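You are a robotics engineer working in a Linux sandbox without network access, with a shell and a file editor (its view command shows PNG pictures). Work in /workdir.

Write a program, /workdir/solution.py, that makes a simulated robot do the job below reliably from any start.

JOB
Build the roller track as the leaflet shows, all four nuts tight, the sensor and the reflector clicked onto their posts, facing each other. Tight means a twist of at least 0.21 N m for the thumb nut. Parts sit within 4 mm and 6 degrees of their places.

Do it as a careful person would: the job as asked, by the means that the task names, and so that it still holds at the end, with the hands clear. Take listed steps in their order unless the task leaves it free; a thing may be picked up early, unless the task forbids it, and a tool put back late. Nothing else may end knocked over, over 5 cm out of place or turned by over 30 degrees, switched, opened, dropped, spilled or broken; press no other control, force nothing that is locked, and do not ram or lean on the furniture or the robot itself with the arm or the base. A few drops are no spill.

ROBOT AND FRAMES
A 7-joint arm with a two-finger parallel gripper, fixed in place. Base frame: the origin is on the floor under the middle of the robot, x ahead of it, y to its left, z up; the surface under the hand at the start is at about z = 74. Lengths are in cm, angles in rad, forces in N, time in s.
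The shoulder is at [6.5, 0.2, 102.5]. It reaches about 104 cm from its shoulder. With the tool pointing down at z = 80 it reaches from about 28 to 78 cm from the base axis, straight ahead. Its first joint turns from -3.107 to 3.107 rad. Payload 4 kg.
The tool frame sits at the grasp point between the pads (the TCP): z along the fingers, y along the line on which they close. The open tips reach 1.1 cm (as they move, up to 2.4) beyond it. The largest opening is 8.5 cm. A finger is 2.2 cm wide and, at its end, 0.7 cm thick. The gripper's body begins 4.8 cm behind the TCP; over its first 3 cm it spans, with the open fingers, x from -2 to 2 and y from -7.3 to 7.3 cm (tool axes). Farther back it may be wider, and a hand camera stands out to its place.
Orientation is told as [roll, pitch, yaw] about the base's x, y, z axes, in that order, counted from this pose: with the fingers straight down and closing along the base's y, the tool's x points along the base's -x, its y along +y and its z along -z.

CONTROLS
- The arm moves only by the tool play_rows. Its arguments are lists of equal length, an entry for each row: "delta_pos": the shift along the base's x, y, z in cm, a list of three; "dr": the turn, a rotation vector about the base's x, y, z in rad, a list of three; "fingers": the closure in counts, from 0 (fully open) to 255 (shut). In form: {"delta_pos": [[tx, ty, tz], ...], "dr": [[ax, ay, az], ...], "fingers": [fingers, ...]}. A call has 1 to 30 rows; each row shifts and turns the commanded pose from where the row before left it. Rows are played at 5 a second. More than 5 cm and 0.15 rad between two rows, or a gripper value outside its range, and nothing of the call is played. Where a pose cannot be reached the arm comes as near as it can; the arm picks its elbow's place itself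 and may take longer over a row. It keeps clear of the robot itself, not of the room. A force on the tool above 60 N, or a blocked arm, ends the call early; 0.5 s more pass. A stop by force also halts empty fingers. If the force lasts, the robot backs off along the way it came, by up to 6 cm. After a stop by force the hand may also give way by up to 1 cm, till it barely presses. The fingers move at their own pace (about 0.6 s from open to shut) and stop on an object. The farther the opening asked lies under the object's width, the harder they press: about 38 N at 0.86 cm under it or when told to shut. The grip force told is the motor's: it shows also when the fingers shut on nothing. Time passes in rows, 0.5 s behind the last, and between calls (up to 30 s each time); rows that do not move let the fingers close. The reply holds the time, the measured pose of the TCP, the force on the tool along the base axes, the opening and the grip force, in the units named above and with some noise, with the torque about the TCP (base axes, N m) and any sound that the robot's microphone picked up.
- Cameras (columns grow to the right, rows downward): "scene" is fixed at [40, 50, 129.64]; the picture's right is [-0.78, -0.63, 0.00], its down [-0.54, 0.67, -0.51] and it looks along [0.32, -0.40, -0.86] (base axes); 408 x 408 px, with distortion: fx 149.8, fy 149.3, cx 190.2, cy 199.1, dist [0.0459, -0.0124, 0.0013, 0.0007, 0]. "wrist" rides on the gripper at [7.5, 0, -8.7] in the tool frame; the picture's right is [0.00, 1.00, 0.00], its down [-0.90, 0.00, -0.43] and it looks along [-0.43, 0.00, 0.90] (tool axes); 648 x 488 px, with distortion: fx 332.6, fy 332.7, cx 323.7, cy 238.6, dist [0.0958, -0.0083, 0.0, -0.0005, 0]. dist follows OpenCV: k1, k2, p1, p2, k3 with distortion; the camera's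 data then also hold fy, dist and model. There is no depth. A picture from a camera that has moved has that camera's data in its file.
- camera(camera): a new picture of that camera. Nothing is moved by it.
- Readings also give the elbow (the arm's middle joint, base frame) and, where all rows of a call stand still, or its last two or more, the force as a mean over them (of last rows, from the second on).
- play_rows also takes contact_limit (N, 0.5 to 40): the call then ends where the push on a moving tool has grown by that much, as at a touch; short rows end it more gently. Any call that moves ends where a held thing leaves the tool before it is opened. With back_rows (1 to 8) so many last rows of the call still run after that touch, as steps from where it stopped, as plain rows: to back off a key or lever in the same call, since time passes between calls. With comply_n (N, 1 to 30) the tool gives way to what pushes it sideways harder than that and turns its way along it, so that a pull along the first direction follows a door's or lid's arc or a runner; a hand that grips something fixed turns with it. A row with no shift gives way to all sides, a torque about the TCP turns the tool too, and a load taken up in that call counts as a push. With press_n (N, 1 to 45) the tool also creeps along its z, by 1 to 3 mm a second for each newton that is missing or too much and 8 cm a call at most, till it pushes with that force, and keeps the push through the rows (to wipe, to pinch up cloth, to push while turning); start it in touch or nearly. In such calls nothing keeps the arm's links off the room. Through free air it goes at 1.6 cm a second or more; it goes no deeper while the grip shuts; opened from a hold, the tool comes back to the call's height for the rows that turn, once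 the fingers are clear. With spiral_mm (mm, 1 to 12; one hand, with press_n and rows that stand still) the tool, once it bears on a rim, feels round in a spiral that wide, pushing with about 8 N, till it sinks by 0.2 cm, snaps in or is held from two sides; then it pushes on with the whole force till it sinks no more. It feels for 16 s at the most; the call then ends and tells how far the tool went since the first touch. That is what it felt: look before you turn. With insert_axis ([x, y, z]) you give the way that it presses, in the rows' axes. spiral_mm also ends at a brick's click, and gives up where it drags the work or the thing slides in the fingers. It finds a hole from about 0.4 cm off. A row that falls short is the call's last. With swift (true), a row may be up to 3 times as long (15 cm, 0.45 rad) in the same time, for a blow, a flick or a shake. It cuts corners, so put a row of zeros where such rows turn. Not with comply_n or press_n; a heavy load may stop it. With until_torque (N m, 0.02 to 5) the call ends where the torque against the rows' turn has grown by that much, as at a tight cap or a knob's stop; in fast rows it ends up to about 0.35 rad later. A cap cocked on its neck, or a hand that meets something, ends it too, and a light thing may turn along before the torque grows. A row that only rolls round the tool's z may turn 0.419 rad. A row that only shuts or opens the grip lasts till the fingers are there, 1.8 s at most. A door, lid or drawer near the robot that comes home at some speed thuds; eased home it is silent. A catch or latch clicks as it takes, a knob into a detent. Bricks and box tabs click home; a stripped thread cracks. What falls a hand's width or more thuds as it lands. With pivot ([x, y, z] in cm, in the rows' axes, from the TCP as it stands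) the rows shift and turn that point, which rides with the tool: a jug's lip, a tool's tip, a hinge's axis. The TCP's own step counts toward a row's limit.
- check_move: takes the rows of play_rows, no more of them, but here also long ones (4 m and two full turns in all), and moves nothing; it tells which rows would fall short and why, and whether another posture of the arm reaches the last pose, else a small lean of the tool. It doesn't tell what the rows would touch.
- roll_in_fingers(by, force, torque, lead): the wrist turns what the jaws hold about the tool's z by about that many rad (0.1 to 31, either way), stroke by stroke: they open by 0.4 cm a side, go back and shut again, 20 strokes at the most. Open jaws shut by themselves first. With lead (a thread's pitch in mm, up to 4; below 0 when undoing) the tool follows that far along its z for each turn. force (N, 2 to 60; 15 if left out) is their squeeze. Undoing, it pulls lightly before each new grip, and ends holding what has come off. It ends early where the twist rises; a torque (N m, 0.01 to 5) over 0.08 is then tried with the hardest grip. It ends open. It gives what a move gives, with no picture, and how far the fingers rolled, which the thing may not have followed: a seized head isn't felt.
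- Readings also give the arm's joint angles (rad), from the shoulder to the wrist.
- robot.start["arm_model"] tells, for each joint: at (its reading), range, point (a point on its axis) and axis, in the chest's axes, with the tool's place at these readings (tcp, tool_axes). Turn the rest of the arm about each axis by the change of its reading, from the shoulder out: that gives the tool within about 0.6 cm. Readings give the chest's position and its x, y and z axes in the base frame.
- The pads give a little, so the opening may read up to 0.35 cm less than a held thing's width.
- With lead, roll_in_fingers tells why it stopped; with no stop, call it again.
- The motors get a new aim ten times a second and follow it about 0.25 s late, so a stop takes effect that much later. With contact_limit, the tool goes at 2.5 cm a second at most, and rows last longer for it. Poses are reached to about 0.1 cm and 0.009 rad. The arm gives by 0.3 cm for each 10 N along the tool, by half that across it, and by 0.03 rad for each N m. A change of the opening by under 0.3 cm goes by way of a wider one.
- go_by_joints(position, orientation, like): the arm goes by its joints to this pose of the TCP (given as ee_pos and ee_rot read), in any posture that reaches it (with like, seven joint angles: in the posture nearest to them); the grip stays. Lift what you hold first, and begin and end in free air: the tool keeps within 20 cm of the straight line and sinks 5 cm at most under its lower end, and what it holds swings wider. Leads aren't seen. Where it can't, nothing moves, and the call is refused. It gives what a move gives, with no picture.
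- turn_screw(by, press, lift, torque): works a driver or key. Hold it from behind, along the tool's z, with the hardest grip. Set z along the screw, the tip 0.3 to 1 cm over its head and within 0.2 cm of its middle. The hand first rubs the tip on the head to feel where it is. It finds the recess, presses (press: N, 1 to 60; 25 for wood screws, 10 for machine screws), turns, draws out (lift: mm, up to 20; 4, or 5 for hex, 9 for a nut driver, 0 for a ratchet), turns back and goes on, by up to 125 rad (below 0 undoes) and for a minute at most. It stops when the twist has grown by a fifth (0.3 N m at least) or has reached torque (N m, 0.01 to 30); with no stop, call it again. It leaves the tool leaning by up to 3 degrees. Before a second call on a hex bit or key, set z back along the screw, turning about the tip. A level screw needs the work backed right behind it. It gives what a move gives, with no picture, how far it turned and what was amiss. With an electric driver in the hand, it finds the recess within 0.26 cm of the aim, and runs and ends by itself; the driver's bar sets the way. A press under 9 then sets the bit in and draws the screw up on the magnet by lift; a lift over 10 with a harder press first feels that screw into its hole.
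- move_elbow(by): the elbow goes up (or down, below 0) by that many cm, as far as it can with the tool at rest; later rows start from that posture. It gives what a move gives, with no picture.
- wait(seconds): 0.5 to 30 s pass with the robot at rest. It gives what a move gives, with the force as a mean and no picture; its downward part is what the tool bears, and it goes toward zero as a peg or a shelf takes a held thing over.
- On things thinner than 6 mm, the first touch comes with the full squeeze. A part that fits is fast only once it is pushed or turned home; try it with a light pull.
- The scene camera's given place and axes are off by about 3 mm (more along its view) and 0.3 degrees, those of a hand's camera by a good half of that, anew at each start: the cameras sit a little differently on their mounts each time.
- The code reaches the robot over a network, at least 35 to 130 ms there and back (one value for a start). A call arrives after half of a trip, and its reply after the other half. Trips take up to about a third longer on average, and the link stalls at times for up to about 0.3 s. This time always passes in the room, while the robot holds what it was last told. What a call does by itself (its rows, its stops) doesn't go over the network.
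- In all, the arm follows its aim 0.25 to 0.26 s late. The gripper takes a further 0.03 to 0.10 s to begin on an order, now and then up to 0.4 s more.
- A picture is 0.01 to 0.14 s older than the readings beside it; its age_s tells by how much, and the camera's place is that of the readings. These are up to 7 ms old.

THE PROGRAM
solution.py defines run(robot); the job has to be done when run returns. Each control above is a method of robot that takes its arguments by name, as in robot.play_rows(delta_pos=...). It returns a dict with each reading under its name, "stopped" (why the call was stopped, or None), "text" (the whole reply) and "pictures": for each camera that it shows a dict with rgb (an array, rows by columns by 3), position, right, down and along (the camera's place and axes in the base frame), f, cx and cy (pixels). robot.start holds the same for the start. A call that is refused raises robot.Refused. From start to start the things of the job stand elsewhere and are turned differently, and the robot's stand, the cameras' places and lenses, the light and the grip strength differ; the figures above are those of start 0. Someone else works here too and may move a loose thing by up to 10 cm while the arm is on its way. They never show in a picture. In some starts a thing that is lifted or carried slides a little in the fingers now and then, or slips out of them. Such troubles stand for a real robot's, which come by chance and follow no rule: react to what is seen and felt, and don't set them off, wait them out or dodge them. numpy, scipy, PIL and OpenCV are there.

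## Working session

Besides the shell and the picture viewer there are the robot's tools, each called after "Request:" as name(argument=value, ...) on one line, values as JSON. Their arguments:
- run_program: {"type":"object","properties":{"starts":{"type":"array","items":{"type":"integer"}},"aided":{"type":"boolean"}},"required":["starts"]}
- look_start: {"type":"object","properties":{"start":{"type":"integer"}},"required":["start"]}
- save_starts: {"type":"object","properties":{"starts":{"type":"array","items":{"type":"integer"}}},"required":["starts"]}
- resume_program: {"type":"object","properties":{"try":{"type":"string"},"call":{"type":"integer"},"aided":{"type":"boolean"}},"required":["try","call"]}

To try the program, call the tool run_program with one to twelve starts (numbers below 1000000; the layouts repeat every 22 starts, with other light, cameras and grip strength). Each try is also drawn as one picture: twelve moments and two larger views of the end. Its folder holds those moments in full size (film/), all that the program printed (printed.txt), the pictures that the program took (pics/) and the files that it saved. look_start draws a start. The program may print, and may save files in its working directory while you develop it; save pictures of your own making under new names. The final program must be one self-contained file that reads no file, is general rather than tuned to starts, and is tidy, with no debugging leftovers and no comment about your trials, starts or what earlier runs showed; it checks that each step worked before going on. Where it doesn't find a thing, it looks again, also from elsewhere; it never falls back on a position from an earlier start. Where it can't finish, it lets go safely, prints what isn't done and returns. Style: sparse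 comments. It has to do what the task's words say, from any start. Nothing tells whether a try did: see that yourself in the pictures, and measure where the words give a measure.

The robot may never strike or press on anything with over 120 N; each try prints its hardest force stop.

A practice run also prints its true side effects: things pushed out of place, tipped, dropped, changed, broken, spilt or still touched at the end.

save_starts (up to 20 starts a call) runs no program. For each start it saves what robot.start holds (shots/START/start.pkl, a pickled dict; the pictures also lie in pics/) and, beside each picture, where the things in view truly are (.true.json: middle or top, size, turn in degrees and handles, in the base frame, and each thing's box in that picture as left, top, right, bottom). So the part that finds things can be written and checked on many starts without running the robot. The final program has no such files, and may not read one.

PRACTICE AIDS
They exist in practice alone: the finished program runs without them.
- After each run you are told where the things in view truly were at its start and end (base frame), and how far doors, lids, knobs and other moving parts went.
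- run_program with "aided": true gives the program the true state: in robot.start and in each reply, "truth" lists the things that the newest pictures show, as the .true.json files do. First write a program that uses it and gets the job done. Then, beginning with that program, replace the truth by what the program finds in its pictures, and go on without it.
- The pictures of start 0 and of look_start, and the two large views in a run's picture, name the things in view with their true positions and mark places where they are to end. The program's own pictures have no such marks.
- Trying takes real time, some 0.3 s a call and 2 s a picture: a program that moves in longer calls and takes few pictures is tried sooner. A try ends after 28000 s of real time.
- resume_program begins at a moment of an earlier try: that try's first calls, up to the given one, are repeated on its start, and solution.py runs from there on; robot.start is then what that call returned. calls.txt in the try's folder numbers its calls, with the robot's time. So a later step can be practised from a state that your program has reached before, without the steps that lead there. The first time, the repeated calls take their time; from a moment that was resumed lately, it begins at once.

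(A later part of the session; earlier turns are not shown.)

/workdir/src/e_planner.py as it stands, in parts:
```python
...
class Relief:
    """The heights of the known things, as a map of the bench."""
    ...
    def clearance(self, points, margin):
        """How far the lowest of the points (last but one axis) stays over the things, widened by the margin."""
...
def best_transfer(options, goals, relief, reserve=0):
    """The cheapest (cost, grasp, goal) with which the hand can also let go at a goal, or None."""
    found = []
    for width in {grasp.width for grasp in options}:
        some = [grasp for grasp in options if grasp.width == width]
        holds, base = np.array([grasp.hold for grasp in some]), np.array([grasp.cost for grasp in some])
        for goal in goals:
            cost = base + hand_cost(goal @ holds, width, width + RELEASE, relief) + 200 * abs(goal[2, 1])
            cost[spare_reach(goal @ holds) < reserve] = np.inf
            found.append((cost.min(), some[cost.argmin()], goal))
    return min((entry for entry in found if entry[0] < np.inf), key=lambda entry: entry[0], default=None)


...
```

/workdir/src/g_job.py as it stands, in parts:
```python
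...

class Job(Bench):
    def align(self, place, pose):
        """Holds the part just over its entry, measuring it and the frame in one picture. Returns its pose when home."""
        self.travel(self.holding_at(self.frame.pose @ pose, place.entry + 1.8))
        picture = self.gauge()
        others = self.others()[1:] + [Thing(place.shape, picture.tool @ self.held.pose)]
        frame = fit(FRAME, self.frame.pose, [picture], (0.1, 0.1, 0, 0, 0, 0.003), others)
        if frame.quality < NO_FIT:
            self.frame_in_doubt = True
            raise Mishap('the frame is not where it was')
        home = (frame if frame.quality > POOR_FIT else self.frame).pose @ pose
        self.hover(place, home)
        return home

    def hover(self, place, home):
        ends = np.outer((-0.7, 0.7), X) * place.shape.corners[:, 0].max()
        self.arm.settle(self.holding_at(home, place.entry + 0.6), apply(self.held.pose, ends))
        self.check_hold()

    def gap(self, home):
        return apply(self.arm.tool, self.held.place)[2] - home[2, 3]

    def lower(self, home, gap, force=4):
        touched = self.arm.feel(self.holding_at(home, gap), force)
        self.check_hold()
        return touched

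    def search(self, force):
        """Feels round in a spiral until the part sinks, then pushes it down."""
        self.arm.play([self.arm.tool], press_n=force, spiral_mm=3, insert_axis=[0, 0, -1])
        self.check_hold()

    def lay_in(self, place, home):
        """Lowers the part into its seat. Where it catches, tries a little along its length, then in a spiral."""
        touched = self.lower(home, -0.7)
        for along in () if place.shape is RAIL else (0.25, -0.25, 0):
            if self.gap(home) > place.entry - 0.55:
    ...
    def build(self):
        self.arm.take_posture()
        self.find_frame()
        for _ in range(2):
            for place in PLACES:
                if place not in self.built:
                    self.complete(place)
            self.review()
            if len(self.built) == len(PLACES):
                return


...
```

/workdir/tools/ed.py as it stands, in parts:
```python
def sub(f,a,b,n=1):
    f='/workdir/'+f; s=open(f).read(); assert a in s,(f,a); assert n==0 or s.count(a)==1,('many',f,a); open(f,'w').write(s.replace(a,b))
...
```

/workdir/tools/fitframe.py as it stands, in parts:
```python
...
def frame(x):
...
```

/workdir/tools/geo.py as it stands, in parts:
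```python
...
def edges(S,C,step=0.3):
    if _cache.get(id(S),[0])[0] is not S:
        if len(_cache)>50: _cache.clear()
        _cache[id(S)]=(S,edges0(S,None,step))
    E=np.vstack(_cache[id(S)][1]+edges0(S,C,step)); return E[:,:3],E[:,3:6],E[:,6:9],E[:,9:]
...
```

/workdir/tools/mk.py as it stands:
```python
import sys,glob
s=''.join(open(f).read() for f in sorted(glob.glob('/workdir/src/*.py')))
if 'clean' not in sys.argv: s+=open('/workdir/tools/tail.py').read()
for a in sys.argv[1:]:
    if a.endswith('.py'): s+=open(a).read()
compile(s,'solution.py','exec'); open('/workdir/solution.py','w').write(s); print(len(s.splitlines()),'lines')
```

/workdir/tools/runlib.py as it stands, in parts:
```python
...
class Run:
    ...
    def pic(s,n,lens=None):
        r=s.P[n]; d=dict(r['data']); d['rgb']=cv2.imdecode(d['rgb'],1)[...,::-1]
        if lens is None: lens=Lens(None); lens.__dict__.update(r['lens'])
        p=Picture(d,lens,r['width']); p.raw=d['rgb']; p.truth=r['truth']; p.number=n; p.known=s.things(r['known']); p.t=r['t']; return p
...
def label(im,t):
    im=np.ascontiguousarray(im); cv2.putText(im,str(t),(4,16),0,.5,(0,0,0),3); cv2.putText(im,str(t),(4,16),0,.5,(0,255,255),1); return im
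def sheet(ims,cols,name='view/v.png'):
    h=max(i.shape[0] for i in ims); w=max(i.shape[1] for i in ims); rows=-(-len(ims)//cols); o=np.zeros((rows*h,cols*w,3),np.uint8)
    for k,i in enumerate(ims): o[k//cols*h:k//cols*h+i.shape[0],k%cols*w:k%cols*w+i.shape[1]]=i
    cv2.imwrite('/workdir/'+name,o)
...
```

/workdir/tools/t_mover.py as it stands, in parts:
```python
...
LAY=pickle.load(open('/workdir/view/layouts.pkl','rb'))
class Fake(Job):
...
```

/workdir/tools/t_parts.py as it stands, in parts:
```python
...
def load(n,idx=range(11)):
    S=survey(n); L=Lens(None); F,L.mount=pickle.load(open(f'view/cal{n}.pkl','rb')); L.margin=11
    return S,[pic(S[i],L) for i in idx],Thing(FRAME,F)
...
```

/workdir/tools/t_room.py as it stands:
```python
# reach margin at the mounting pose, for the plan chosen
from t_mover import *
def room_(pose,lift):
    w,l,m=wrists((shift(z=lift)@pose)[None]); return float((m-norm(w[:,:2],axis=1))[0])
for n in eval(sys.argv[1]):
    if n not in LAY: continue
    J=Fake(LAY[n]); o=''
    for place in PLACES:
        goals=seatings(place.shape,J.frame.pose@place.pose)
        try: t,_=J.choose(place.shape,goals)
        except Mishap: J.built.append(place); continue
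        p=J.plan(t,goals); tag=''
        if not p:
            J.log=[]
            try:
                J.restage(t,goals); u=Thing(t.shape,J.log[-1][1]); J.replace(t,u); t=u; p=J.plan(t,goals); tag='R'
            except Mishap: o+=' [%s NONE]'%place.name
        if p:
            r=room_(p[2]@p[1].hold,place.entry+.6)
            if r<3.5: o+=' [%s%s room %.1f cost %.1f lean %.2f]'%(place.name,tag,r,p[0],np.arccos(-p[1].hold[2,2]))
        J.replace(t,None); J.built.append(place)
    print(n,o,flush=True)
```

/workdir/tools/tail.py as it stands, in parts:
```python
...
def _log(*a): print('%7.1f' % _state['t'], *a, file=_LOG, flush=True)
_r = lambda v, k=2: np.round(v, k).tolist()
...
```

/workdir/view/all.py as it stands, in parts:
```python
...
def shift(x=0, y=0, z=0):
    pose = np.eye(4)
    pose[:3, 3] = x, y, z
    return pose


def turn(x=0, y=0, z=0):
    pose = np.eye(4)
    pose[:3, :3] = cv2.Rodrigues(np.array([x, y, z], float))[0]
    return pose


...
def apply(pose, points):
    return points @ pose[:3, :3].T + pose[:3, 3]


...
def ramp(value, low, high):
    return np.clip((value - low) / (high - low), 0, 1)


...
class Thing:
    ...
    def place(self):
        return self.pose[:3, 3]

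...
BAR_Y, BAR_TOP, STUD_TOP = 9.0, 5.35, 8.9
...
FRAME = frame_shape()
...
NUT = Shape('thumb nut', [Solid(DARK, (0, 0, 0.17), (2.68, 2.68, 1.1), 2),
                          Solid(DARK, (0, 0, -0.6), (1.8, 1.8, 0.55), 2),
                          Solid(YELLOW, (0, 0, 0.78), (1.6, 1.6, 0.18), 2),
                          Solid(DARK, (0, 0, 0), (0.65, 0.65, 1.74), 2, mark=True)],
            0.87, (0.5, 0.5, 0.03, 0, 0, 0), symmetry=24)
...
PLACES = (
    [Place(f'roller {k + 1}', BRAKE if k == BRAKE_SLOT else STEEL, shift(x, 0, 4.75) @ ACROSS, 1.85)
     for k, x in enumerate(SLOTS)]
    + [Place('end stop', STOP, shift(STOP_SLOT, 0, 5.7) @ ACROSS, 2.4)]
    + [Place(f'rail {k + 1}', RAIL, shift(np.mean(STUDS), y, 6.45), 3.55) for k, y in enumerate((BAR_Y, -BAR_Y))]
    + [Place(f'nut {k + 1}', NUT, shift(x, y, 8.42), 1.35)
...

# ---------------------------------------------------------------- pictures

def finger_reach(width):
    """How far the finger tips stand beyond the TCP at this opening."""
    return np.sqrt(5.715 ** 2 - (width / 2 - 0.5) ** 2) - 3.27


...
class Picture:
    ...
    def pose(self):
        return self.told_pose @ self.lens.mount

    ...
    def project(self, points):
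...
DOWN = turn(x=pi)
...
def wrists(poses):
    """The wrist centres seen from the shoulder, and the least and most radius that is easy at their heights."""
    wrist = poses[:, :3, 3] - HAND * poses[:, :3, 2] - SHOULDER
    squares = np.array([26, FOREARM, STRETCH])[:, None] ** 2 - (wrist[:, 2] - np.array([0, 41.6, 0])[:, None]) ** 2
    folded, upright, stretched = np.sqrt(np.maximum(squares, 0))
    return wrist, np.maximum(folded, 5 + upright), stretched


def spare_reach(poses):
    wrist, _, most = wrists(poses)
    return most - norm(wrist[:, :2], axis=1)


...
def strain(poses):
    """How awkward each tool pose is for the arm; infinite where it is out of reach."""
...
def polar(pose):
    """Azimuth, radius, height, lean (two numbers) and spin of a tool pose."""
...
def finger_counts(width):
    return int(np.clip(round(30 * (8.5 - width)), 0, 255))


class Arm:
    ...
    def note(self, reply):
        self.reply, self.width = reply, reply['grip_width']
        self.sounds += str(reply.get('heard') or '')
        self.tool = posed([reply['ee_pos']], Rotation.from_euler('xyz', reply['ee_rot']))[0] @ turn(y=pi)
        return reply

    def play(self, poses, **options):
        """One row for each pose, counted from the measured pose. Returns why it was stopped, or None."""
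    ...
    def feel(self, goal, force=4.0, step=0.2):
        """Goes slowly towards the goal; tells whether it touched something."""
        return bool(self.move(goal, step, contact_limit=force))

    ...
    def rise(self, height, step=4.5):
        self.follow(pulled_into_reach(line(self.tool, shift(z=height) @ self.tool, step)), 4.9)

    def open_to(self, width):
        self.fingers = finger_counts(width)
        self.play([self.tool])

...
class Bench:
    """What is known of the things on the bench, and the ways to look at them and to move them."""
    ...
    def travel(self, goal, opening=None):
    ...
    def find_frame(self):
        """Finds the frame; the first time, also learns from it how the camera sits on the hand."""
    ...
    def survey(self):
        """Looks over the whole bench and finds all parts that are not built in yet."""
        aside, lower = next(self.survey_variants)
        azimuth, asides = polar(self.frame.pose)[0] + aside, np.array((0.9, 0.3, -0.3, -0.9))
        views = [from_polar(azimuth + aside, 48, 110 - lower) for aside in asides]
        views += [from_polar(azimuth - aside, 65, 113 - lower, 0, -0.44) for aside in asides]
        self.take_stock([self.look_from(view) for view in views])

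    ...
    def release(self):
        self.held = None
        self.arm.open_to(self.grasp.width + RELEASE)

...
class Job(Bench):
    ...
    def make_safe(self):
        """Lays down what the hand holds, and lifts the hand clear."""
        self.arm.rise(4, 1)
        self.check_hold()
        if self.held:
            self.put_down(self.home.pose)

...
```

View /workdir/view/v.png

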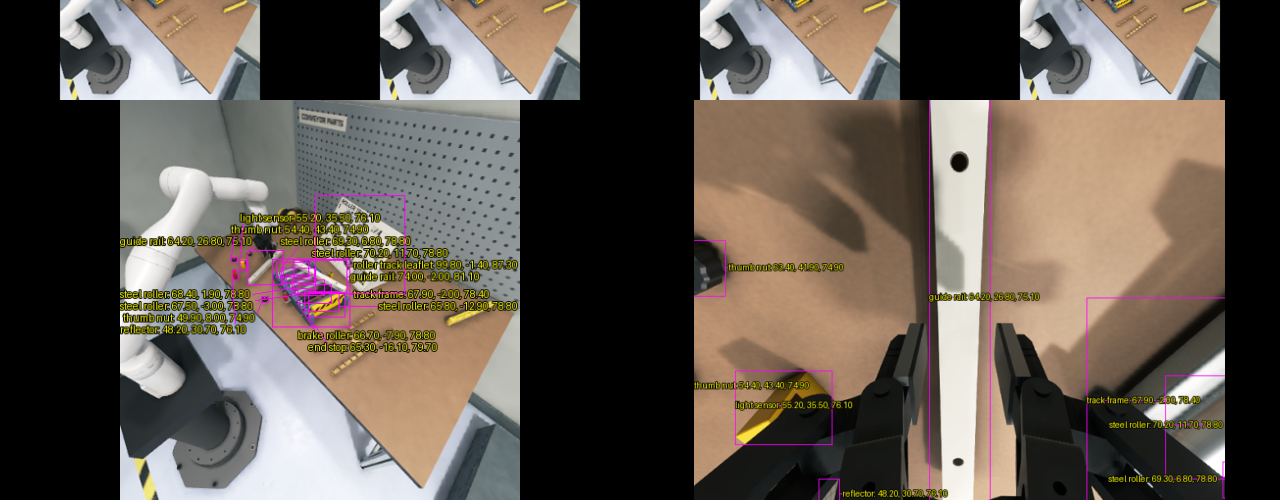

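```bash
cd /workdir && sed -n 183,187p runs/020_start79/calls.txt | cut -c1-400; cd tools; python - <<'EOF'
from runlib import *
for run,ns in (('020_start79',[47,48]),('019_start13',[47,48]),('019_start65',[79,80,81,82])):
    R=Run(run)
    for n in ns:
        p=R.pic(n); w=wrists(p.tool[None])[0][0]
        print(run,n,p.tool[:3,3].round(2),'wrist dist %.2f'%norm(w),'spare %.2f'%spare_reach(p.tool[None])[0],polar(p.tool).round(3))
EOF
python - <<'EOF'
import pickle
for s in (13,21,0):
    d=pickle.load(open(f'/workdir/shots/{s}/start.pkl','rb')); m=d['arm_model']
    print([ (j['range']) for j in m['joints']] if 'joints' in m else m.keys())
EOF
```

```text
183 417.0 s play_rows
184 420.0 s play_rows
185 433.2 s play_rows
186 435.1 s play_rows
187 436.7 s play_rows
020_start79 47 [75.97 27.16 79.64] wrist dist 71.15 spare 1.66 [ 3.7000e-01  7.5052e+01  7.9640e+01 -5.3000e-02 -1.4100e-01 -3.4100e-01]
020_start79 48 [78.73  5.25 88.03] wrist dist 72.77 spare 0.03 [ 7.2000e-02  7.2918e+01  8.8026e+01  1.4600e-01 -6.8000e-02  1.4770e+00]
019_start13 47 [75.64 26.89 79.67] wrist dist 70.67 spare 2.14 [ 3.6800e-01  7.4645e+01  7.9673e+01 -5.1000e-02 -1.4300e-01 -3.3400e-01]
019_start13 48 [78.24  5.09 87.8 ] wrist dist 72.68 spare 0.12 [ 7.0000e-02  7.2416e+01  8.7797e+01  1.4300e-01 -5.3000e-02  1.4680e+00]
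019_start65 79 [72.4  21.54 88.08] wrist dist 72.81 spare -0.02 [ 3.1400e-01  6.9806e+01  8.8079e+01  1.6000e-02  3.6000e-02 -3.1400e-01]
019_start65 80 [71.73 21.34 88.32] wrist dist 72.89 spare -0.10 [ 3.1400e-01  6.9106e+01  8.8323e+01  2.2000e-02  5.9000e-02 -3.1300e-01]
019_start65 81 [70.91 21.01 88.29] wrist dist 72.61 spare 0.19 [ 3.1300e-01  6.8225e+01  8.8292e+01  3.2000e-02  7.9000e-02 -3.1400e-01]
019_start65 82 [70.74 20.85 88.57] wrist dist 72.81 spare -0.01 [ 3.1200e-01  6.8015e+01  8.8569e+01  4.6000e-02  9.1000e-02 -3.1300e-01]
dict_keys(['at', 'range', 'point', 'axis', 'slides', 'tcp', 'tool_axes'])
dict_keys(['at', 'range', 'point', 'axis', 'slides', 'tcp', 'tool_axes'])
dict_keys(['at', 'range', 'point', 'axis', 'slides', 'tcp', 'tool_axes'])
```

```bash
cd /workdir/tools && python - <<'EOF'
from runlib import *
R=Run('020_start72'); ims=[]
ns=[n for n,r in enumerate(R.P) if 1253<r['t']<1335]
print(ns)
for n in ns:
    p=R.pic(n); c=p.project(np.array([48,8.8,75.1])); 
    t=[t for t in p.truth if t['name']=='thumb nut' and t['centre'][2]<80]
    print(n,c.round(),p.pose[:3,3].round(),[(x['centre'],x['yaw'],x['tilt']) for x in t])
    if 0<c[0]<648 and 0<c[1]<488:
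        im=cv2.getRectSubPix(np.ascontiguousarray(p.raw[...,::-1]),(120,120),tuple(map(float,c))); ims.append(label(cv2.resize(im,None,fx=2.5,fy=2.5,interpolation=cv2.INTER_CUBIC),n))
sheet(ims,4)
EOF
```

```text
[65, 66, 67, 68, 69, 70, 71, 72, 73, 74, 75, 76, 77, 78, 79]
65 [570. 383.] [50. 41. 97.] [([48.0, 8.8, 75.1], -102.0, 37)]
66 [617. 476.] [ 42.  44. 108.] [([48.0, 8.8, 75.1], -102.0, 37)]
67 [502. 403.] [ 52.  33. 108.] [([48.0, 8.8, 75.1], -102.0, 37)]
68 [489. 245.] [ 46. -14. 106.] [([48.0, 8.8, 75.1], -102.0, 37)]
69 [281. 327.] [ 59. -16. 106.] [([48.0, 8.8, 75.1], -102.0, 37)]
70 [122. 124.] [ 61.  -3. 106.] [([48.0, 8.8, 75.1], -102.0, 37)]
71 [381. -62.] [ 49.  -0. 106.] [([48.0, 8.8, 75.1], -102.0, 37)]
72 [547. 276.] [ 37.  46. 115.] [([48.0, 8.8, 75.1], -102.0, 37)]
73 [382. 195.] [ 57.  20. 115.] [([48.0, 8.8, 75.1], -102.0, 37)]
74 [183. 222.] [ 60. -12. 115.] [([48.0, 8.8, 75.1], -102.0, 37)]
75 [ 67. 326.] [ 44. -40. 115.] [([48.0, 8.8, 75.1], -102.0, 37)]
76 [ 11. 624.] [ 52. -50. 120.] [([48.0, 8.8, 75.1], -102.0, 37)]
77 [184. 462.] [ 73. -15. 120.] [([48.0, 8.8, 75.1], -102.0, 37)]
78 [377. 432.] [ 69.  25. 120.] [([48.0, 8.8, 75.1], -102.0, 37)]
79 [563. 535.] [ 44.  56. 120.] [([48.0, 8.8, 75.1], -102.0, 37)]
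```

View /workdir/view/v.png

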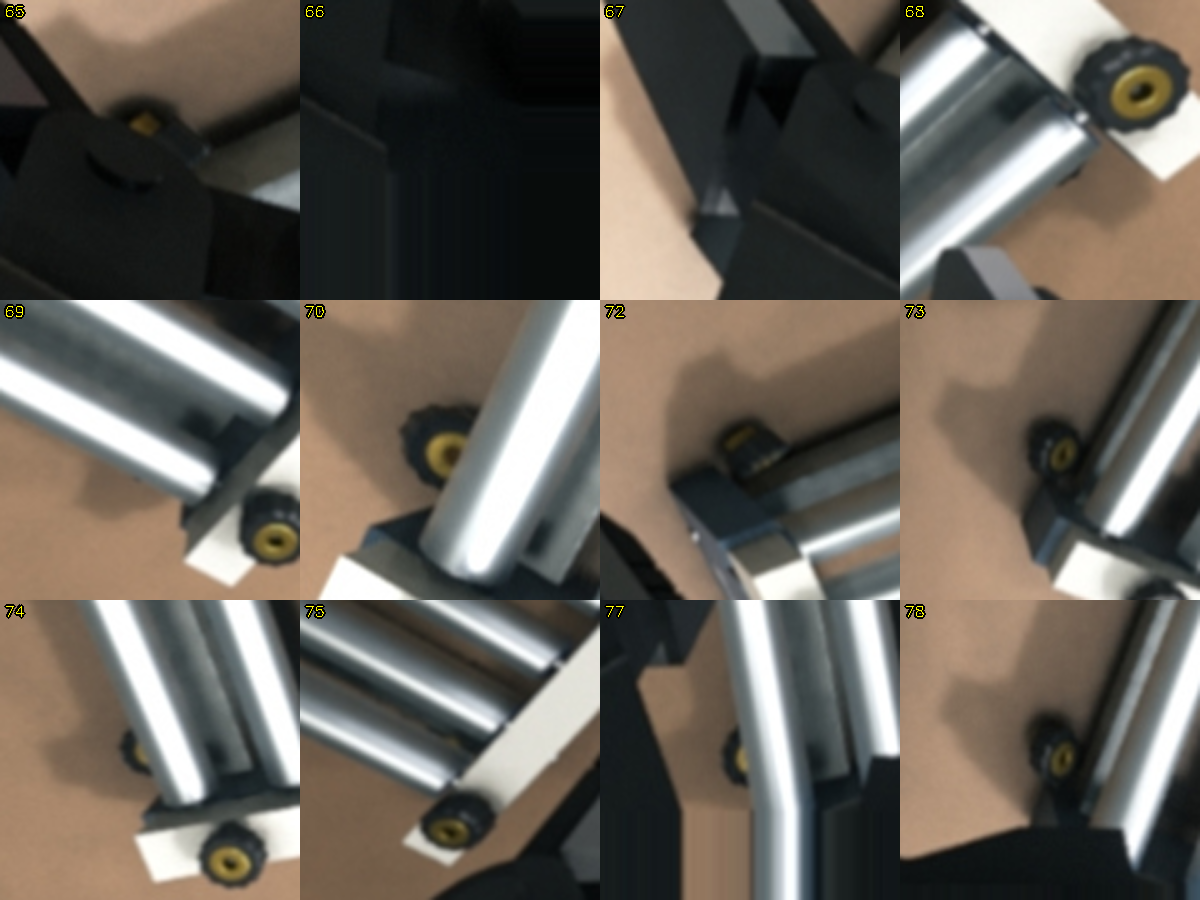

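```bash
cd /workdir/tools && python - <<'EOF'
from ed import *
sub('src/e_planner.py','''            cost[spare_reach(goal @ holds) < reserve] = np.inf
''','''            spare = spare_reach(goal @ holds)
            cost += np.where(spare < reserve, np.inf, 10 * ramp(spare, 1.5, 0))
''')
sub('src/g_job.py','''        """Feels round in a spiral until the part sinks, then pushes it down."""
        self.arm.play([self.arm.tool], press_n=force, spiral_mm=3, insert_axis=[0, 0, -1])
''','''        """Feels round in a spiral until the part sinks, then pushes it down. An arm at full stretch only pushes."""
        spiral = {'spiral_mm': 3} if spare_reach(self.arm.tool[None])[0] > 0.6 else {}
        self.arm.play([self.arm.tool], press_n=force, insert_axis=[0, 0, -1], **spiral)
''')
sub('src/g_job.py','''class Job(Bench):
''','''class Job(Bench):
    def frame_pull(self):
        """The shift that brings the frame's far side into easy reach, as far as there is room, or None."""
        pose = self.frame.pose
        lack = 2 - spare_reach(np.array([pose @ shift(0, y, 13) @ DOWN for y in (BAR_Y, -BAR_Y)])).min()
        inward = turn(z=polar(pose)[0])[:3, :3] @ -X
        relief = Relief(self.loose + self.rack, self.table.height)
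        for way in np.arange(min(lack, 3.5), 1, -0.5):
            if relief.clearance(apply(pose, FRAME.edges[:, :3] * (1, 1, 0)) + way * inward, 1.2) > 0:
                return shift(*way * inward)
        return None

    def draw_frame_near(self):
        arm, pull, width = self.arm, self.frame_pull(), 2.6
        if pull is None:
            return
        grips = np.array([self.frame.pose @ shift(-2.5, y, BAR_TOP - 1.5 + finger_reach(width)) @ turn(z=yaw) @ DOWN
                          for y in (BAR_Y, -BAR_Y) for yaw in (0, pi)])
        grip = grips[np.argmin(strain(grips) - spare_reach(grips) / 4)]
        self.travel(shift(z=5) @ grip, width + 1.2)
        if not arm.feel(grip):
            arm.open_to(0)
            if abs(arm.width - width) < 0.4:
                arm.feel(pull @ arm.tool, 35)
            arm.open_to(width + 1.2)
        arm.rise(5, 1)
        self.find_frame()

''')
sub('src/g_job.py','''        self.find_frame()
        for _ in range(2):
''','''        self.find_frame()
        self.survey()
        self.draw_frame_near()
        for _ in range(2):
''')
EOF
cd /workdir; python tools/mk.py; cd tools; cat > /tmp/a.py <<'EOF'
import sys; sys.path.insert(0,'/workdir/tools')
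from t_mover import *
for n in sorted(LAY):
    J=Fake(LAY[n]); p=J.frame_pull()
    if p is not None:
        print(n,p[:3,3].round(2)); width=2.6
        grips = np.array([J.frame.pose @ shift(-2.5, y, BAR_TOP - 1.5 + finger_reach(width)) @ turn(z=yaw) @ DOWN for y in (BAR_Y, -BAR_Y) for yaw in (0, pi)])
        print(strain(grips),spare_reach(grips))
EOF
python /tmp/a.py; sed -i 's/    J=Fake(LAY\[n\]); o=.."$/&/; s/^    J=Fake(LAY\[n\]); o=.*$/    J=Fake(LAY[n]); o=""; p=J.frame_pull()\n    if p is not None: J.frame=Thing(FRAME,p@J.frame.pose)/' t_room.py; sed -i 's/if r<3.5:/if r<3.5 or p[0]>4 or tag:/' t_room.py; (OMP_NUM_THREADS=1 python t_room.py "[3,4,5]" > /tmp/r1 & OMP_NUM_THREADS=1 python t_room.py "[8,13,21]" > /tmp/r2; wait; cat /tmp/r1 /tmp/r2 | sort -n)
```

```text
1517 lines
5 [-1.64 -0.05  0.  ]
[0.41170789 0.40361293 0.08396021 0.07311943] [ 1.34175882  1.34175882 19.26283154 19.26283154]
13 [-3.5 -0.1  0. ]
[       inf        inf 0.08419767 0.07288196] [-0.58620996 -0.58620996 17.32702526 17.32702526]
3  [roller 6R room 10.7 cost 0.6 lean 0.00] [rail 2 room 4.6 cost 6.5 lean 0.50] [nut 3R room 4.9 cost 0.0 lean 0.00] [nut 4R room 2.3 cost 0.0 lean 0.00] [reflectorR room 2.5 cost 0.3 lean 0.06]
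4  [roller 6R room 10.2 cost 0.9 lean 0.03] [rail 2 room 1.7 cost 1.7 lean 0.10] [nut 3 room 2.2 cost 0.2 lean 0.06] [nut 4R room 1.8 cost 0.0 lean 0.00] [reflector room 3.2 cost 0.6 lean 0.15] [sensorR room 23.1 cost 0.0 lean 0.00]
5  [rail 1 room 2.1 cost 2.7 lean 0.10] [nut 1 room 1.7 cost 0.1 lean 0.03] [nut 2 room 2.0 cost 0.0 lean 0.00] [nut 4R room 19.9 cost 0.0 lean 0.00]
8  [rail 1 room 5.1 cost 4.9 lean 0.00] [rail 2R room 21.4 cost 1.3 lean 0.00] [nut 1 room 2.2 cost 0.0 lean 0.00] [nut 3R room 17.6 cost 0.0 lean 0.00] [nut 4R room 26.3 cost 0.0 lean 0.00] [sensor room 3.4 cost 0.1 lean 0.00]
13  [roller 6R room 11.4 cost 0.6 lean 0.00] [rail 1 room 2.1 cost 2.2 lean 0.15] [rail 2 room 19.5 cost 5.1 lean 0.00] [nut 1 room 1.6 cost 0.2 lean 0.03] [nut 2 room 2.0 cost 0.0 lean 0.00] [nut 4R room 19.9 cost 0.0 lean 0.00]
21  [roller 6 room 18.3 cost 4.9 lean 0.06] [rail 2 room 12.2 cost 7.7 lean 0.30] [nut 1 room 1.4 cost 0.3 lean 0.06] [nut 3R room 14.7 cost 0.0 lean 0.00] [nut 4R room 23.9 cost 0.0 lean 0.00] [sensorR room 2.8 cost 0.3 lean 0.06]
```

```bash
cd /workdir && cat > tools/drop.py <<'EOF'


# ---- practice only: opens the fingers once in each part's first carry, to exercise the recovery
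_D = {'job': None, 'left': None, 'done': set(), 'place': None, 'before': None, 'rng': None}
_ONLY = None
def _scene(job):
    r = job.robot._r; T = {}
    for c in ('scene', 'wrist'):
        for t in r.camera(camera=c).get('truth') or []: T[(t['name'], tuple(t['centre']))] = t
    return T
_play0 = Arm.play
def _play(self, poses, **options):
    job = _D['job']
    if job is None or not job.held: _D['left'] = None; return _play0(self, poses, **options)
    if _D['left'] is None and _D['place'] not in _D['done'] and (_ONLY is None or job.held.shape in _ONLY):
        _D['done'].add(_D['place']); _D['left'] = int(_D['rng'].uniform(0.5, 4.2) / 0.2); _D['T'] = _D['left'] * .2
    if _D['left'] is None or options: return _play0(self, poses, **options)
    if _D['left'] >= len(poses) + 3:
        _D['left'] -= len(poses) + 3; return _play0(self, poses, **options)
    k = min(_D['left'], 22); _D['left'] = None
    poses = np.concatenate([poses, np.repeat(poses[-1:], 12, axis=0)])[:k + 8]
    path = np.concatenate([[self.tool], poses])
    turns = Rotation.from_matrix(path[1:, :3, :3] @ path[:-1, :3, :3].transpose(0, 2, 1)).as_rotvec()
    fingers = [finger_counts(self.width + .8) if k <= i < k + 3 else 255 for i in range(len(poses))]
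    self.note(self.robot.play_rows(delta_pos=np.diff(path[:, :3, 3], axis=0).tolist(), dr=turns.tolist(), fingers=fingers))
    job.robot._r.wait(seconds=2)
    after = _scene(job); new = [t for key, t in after.items() if not any(n == key[0] and norm(np.subtract(c, key[1])) < .35 for n, c in _D['seen'])]
    _log('DROP', _D['place'], 'T %.1f' % _D['T'], 'from', _r(job.home.place, 1), 'hand', _r(poses[k][:3, 3], 1),
         [(t['name'], t['centre'], t['yaw'], t['tilt'], 'F', _r(apply(inv(job.frame.pose), np.array(t['centre'])), 1)) for t in new if t['name'] == job.held.shape.name])
    return 'dropped'
Arm.play = _play
_pick0 = Bench.pick
def _pick(self, thing, grasp):
    if _D['place'] not in _D['done']: _D['seen'] = list(_scene(self))
    return _pick0(self, thing, grasp)
Bench.pick = _pick
_complete0 = Job.complete
def _complete(self, place):
    _D['job'], _D['place'] = self, place.name
    if _D['rng'] is None: _D['rng'] = np.random.default_rng(int(abs(self.robot.start['pictures']['wrist']['rgb'].sum())))
    if place.shape is NUT and PLACES[7 + (int(place.name[-1]) > 2)] not in self.built or place.name in _D.setdefault('failed', []): return
    try: _complete0(self, place)
    except Impasse as e:
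        _log('FAILED', place.name); _D['failed'].append(place.name)
        with contextlib.suppress(Mishap): self.make_safe()
        if len(_D['failed']) > 3: raise
Job.complete = _complete
Job.screw_down = lambda self, place, home: self.release()
_seen0 = Job.seen_at
Job.seen_at = lambda self, place, pictures: place.shape is NUT or _seen0(self, place, pictures)
Job.review = lambda self: None
EOF
python tools/mk.py tools/drop.py; cp -r src view/src_021
```

```text
1568 lines
```

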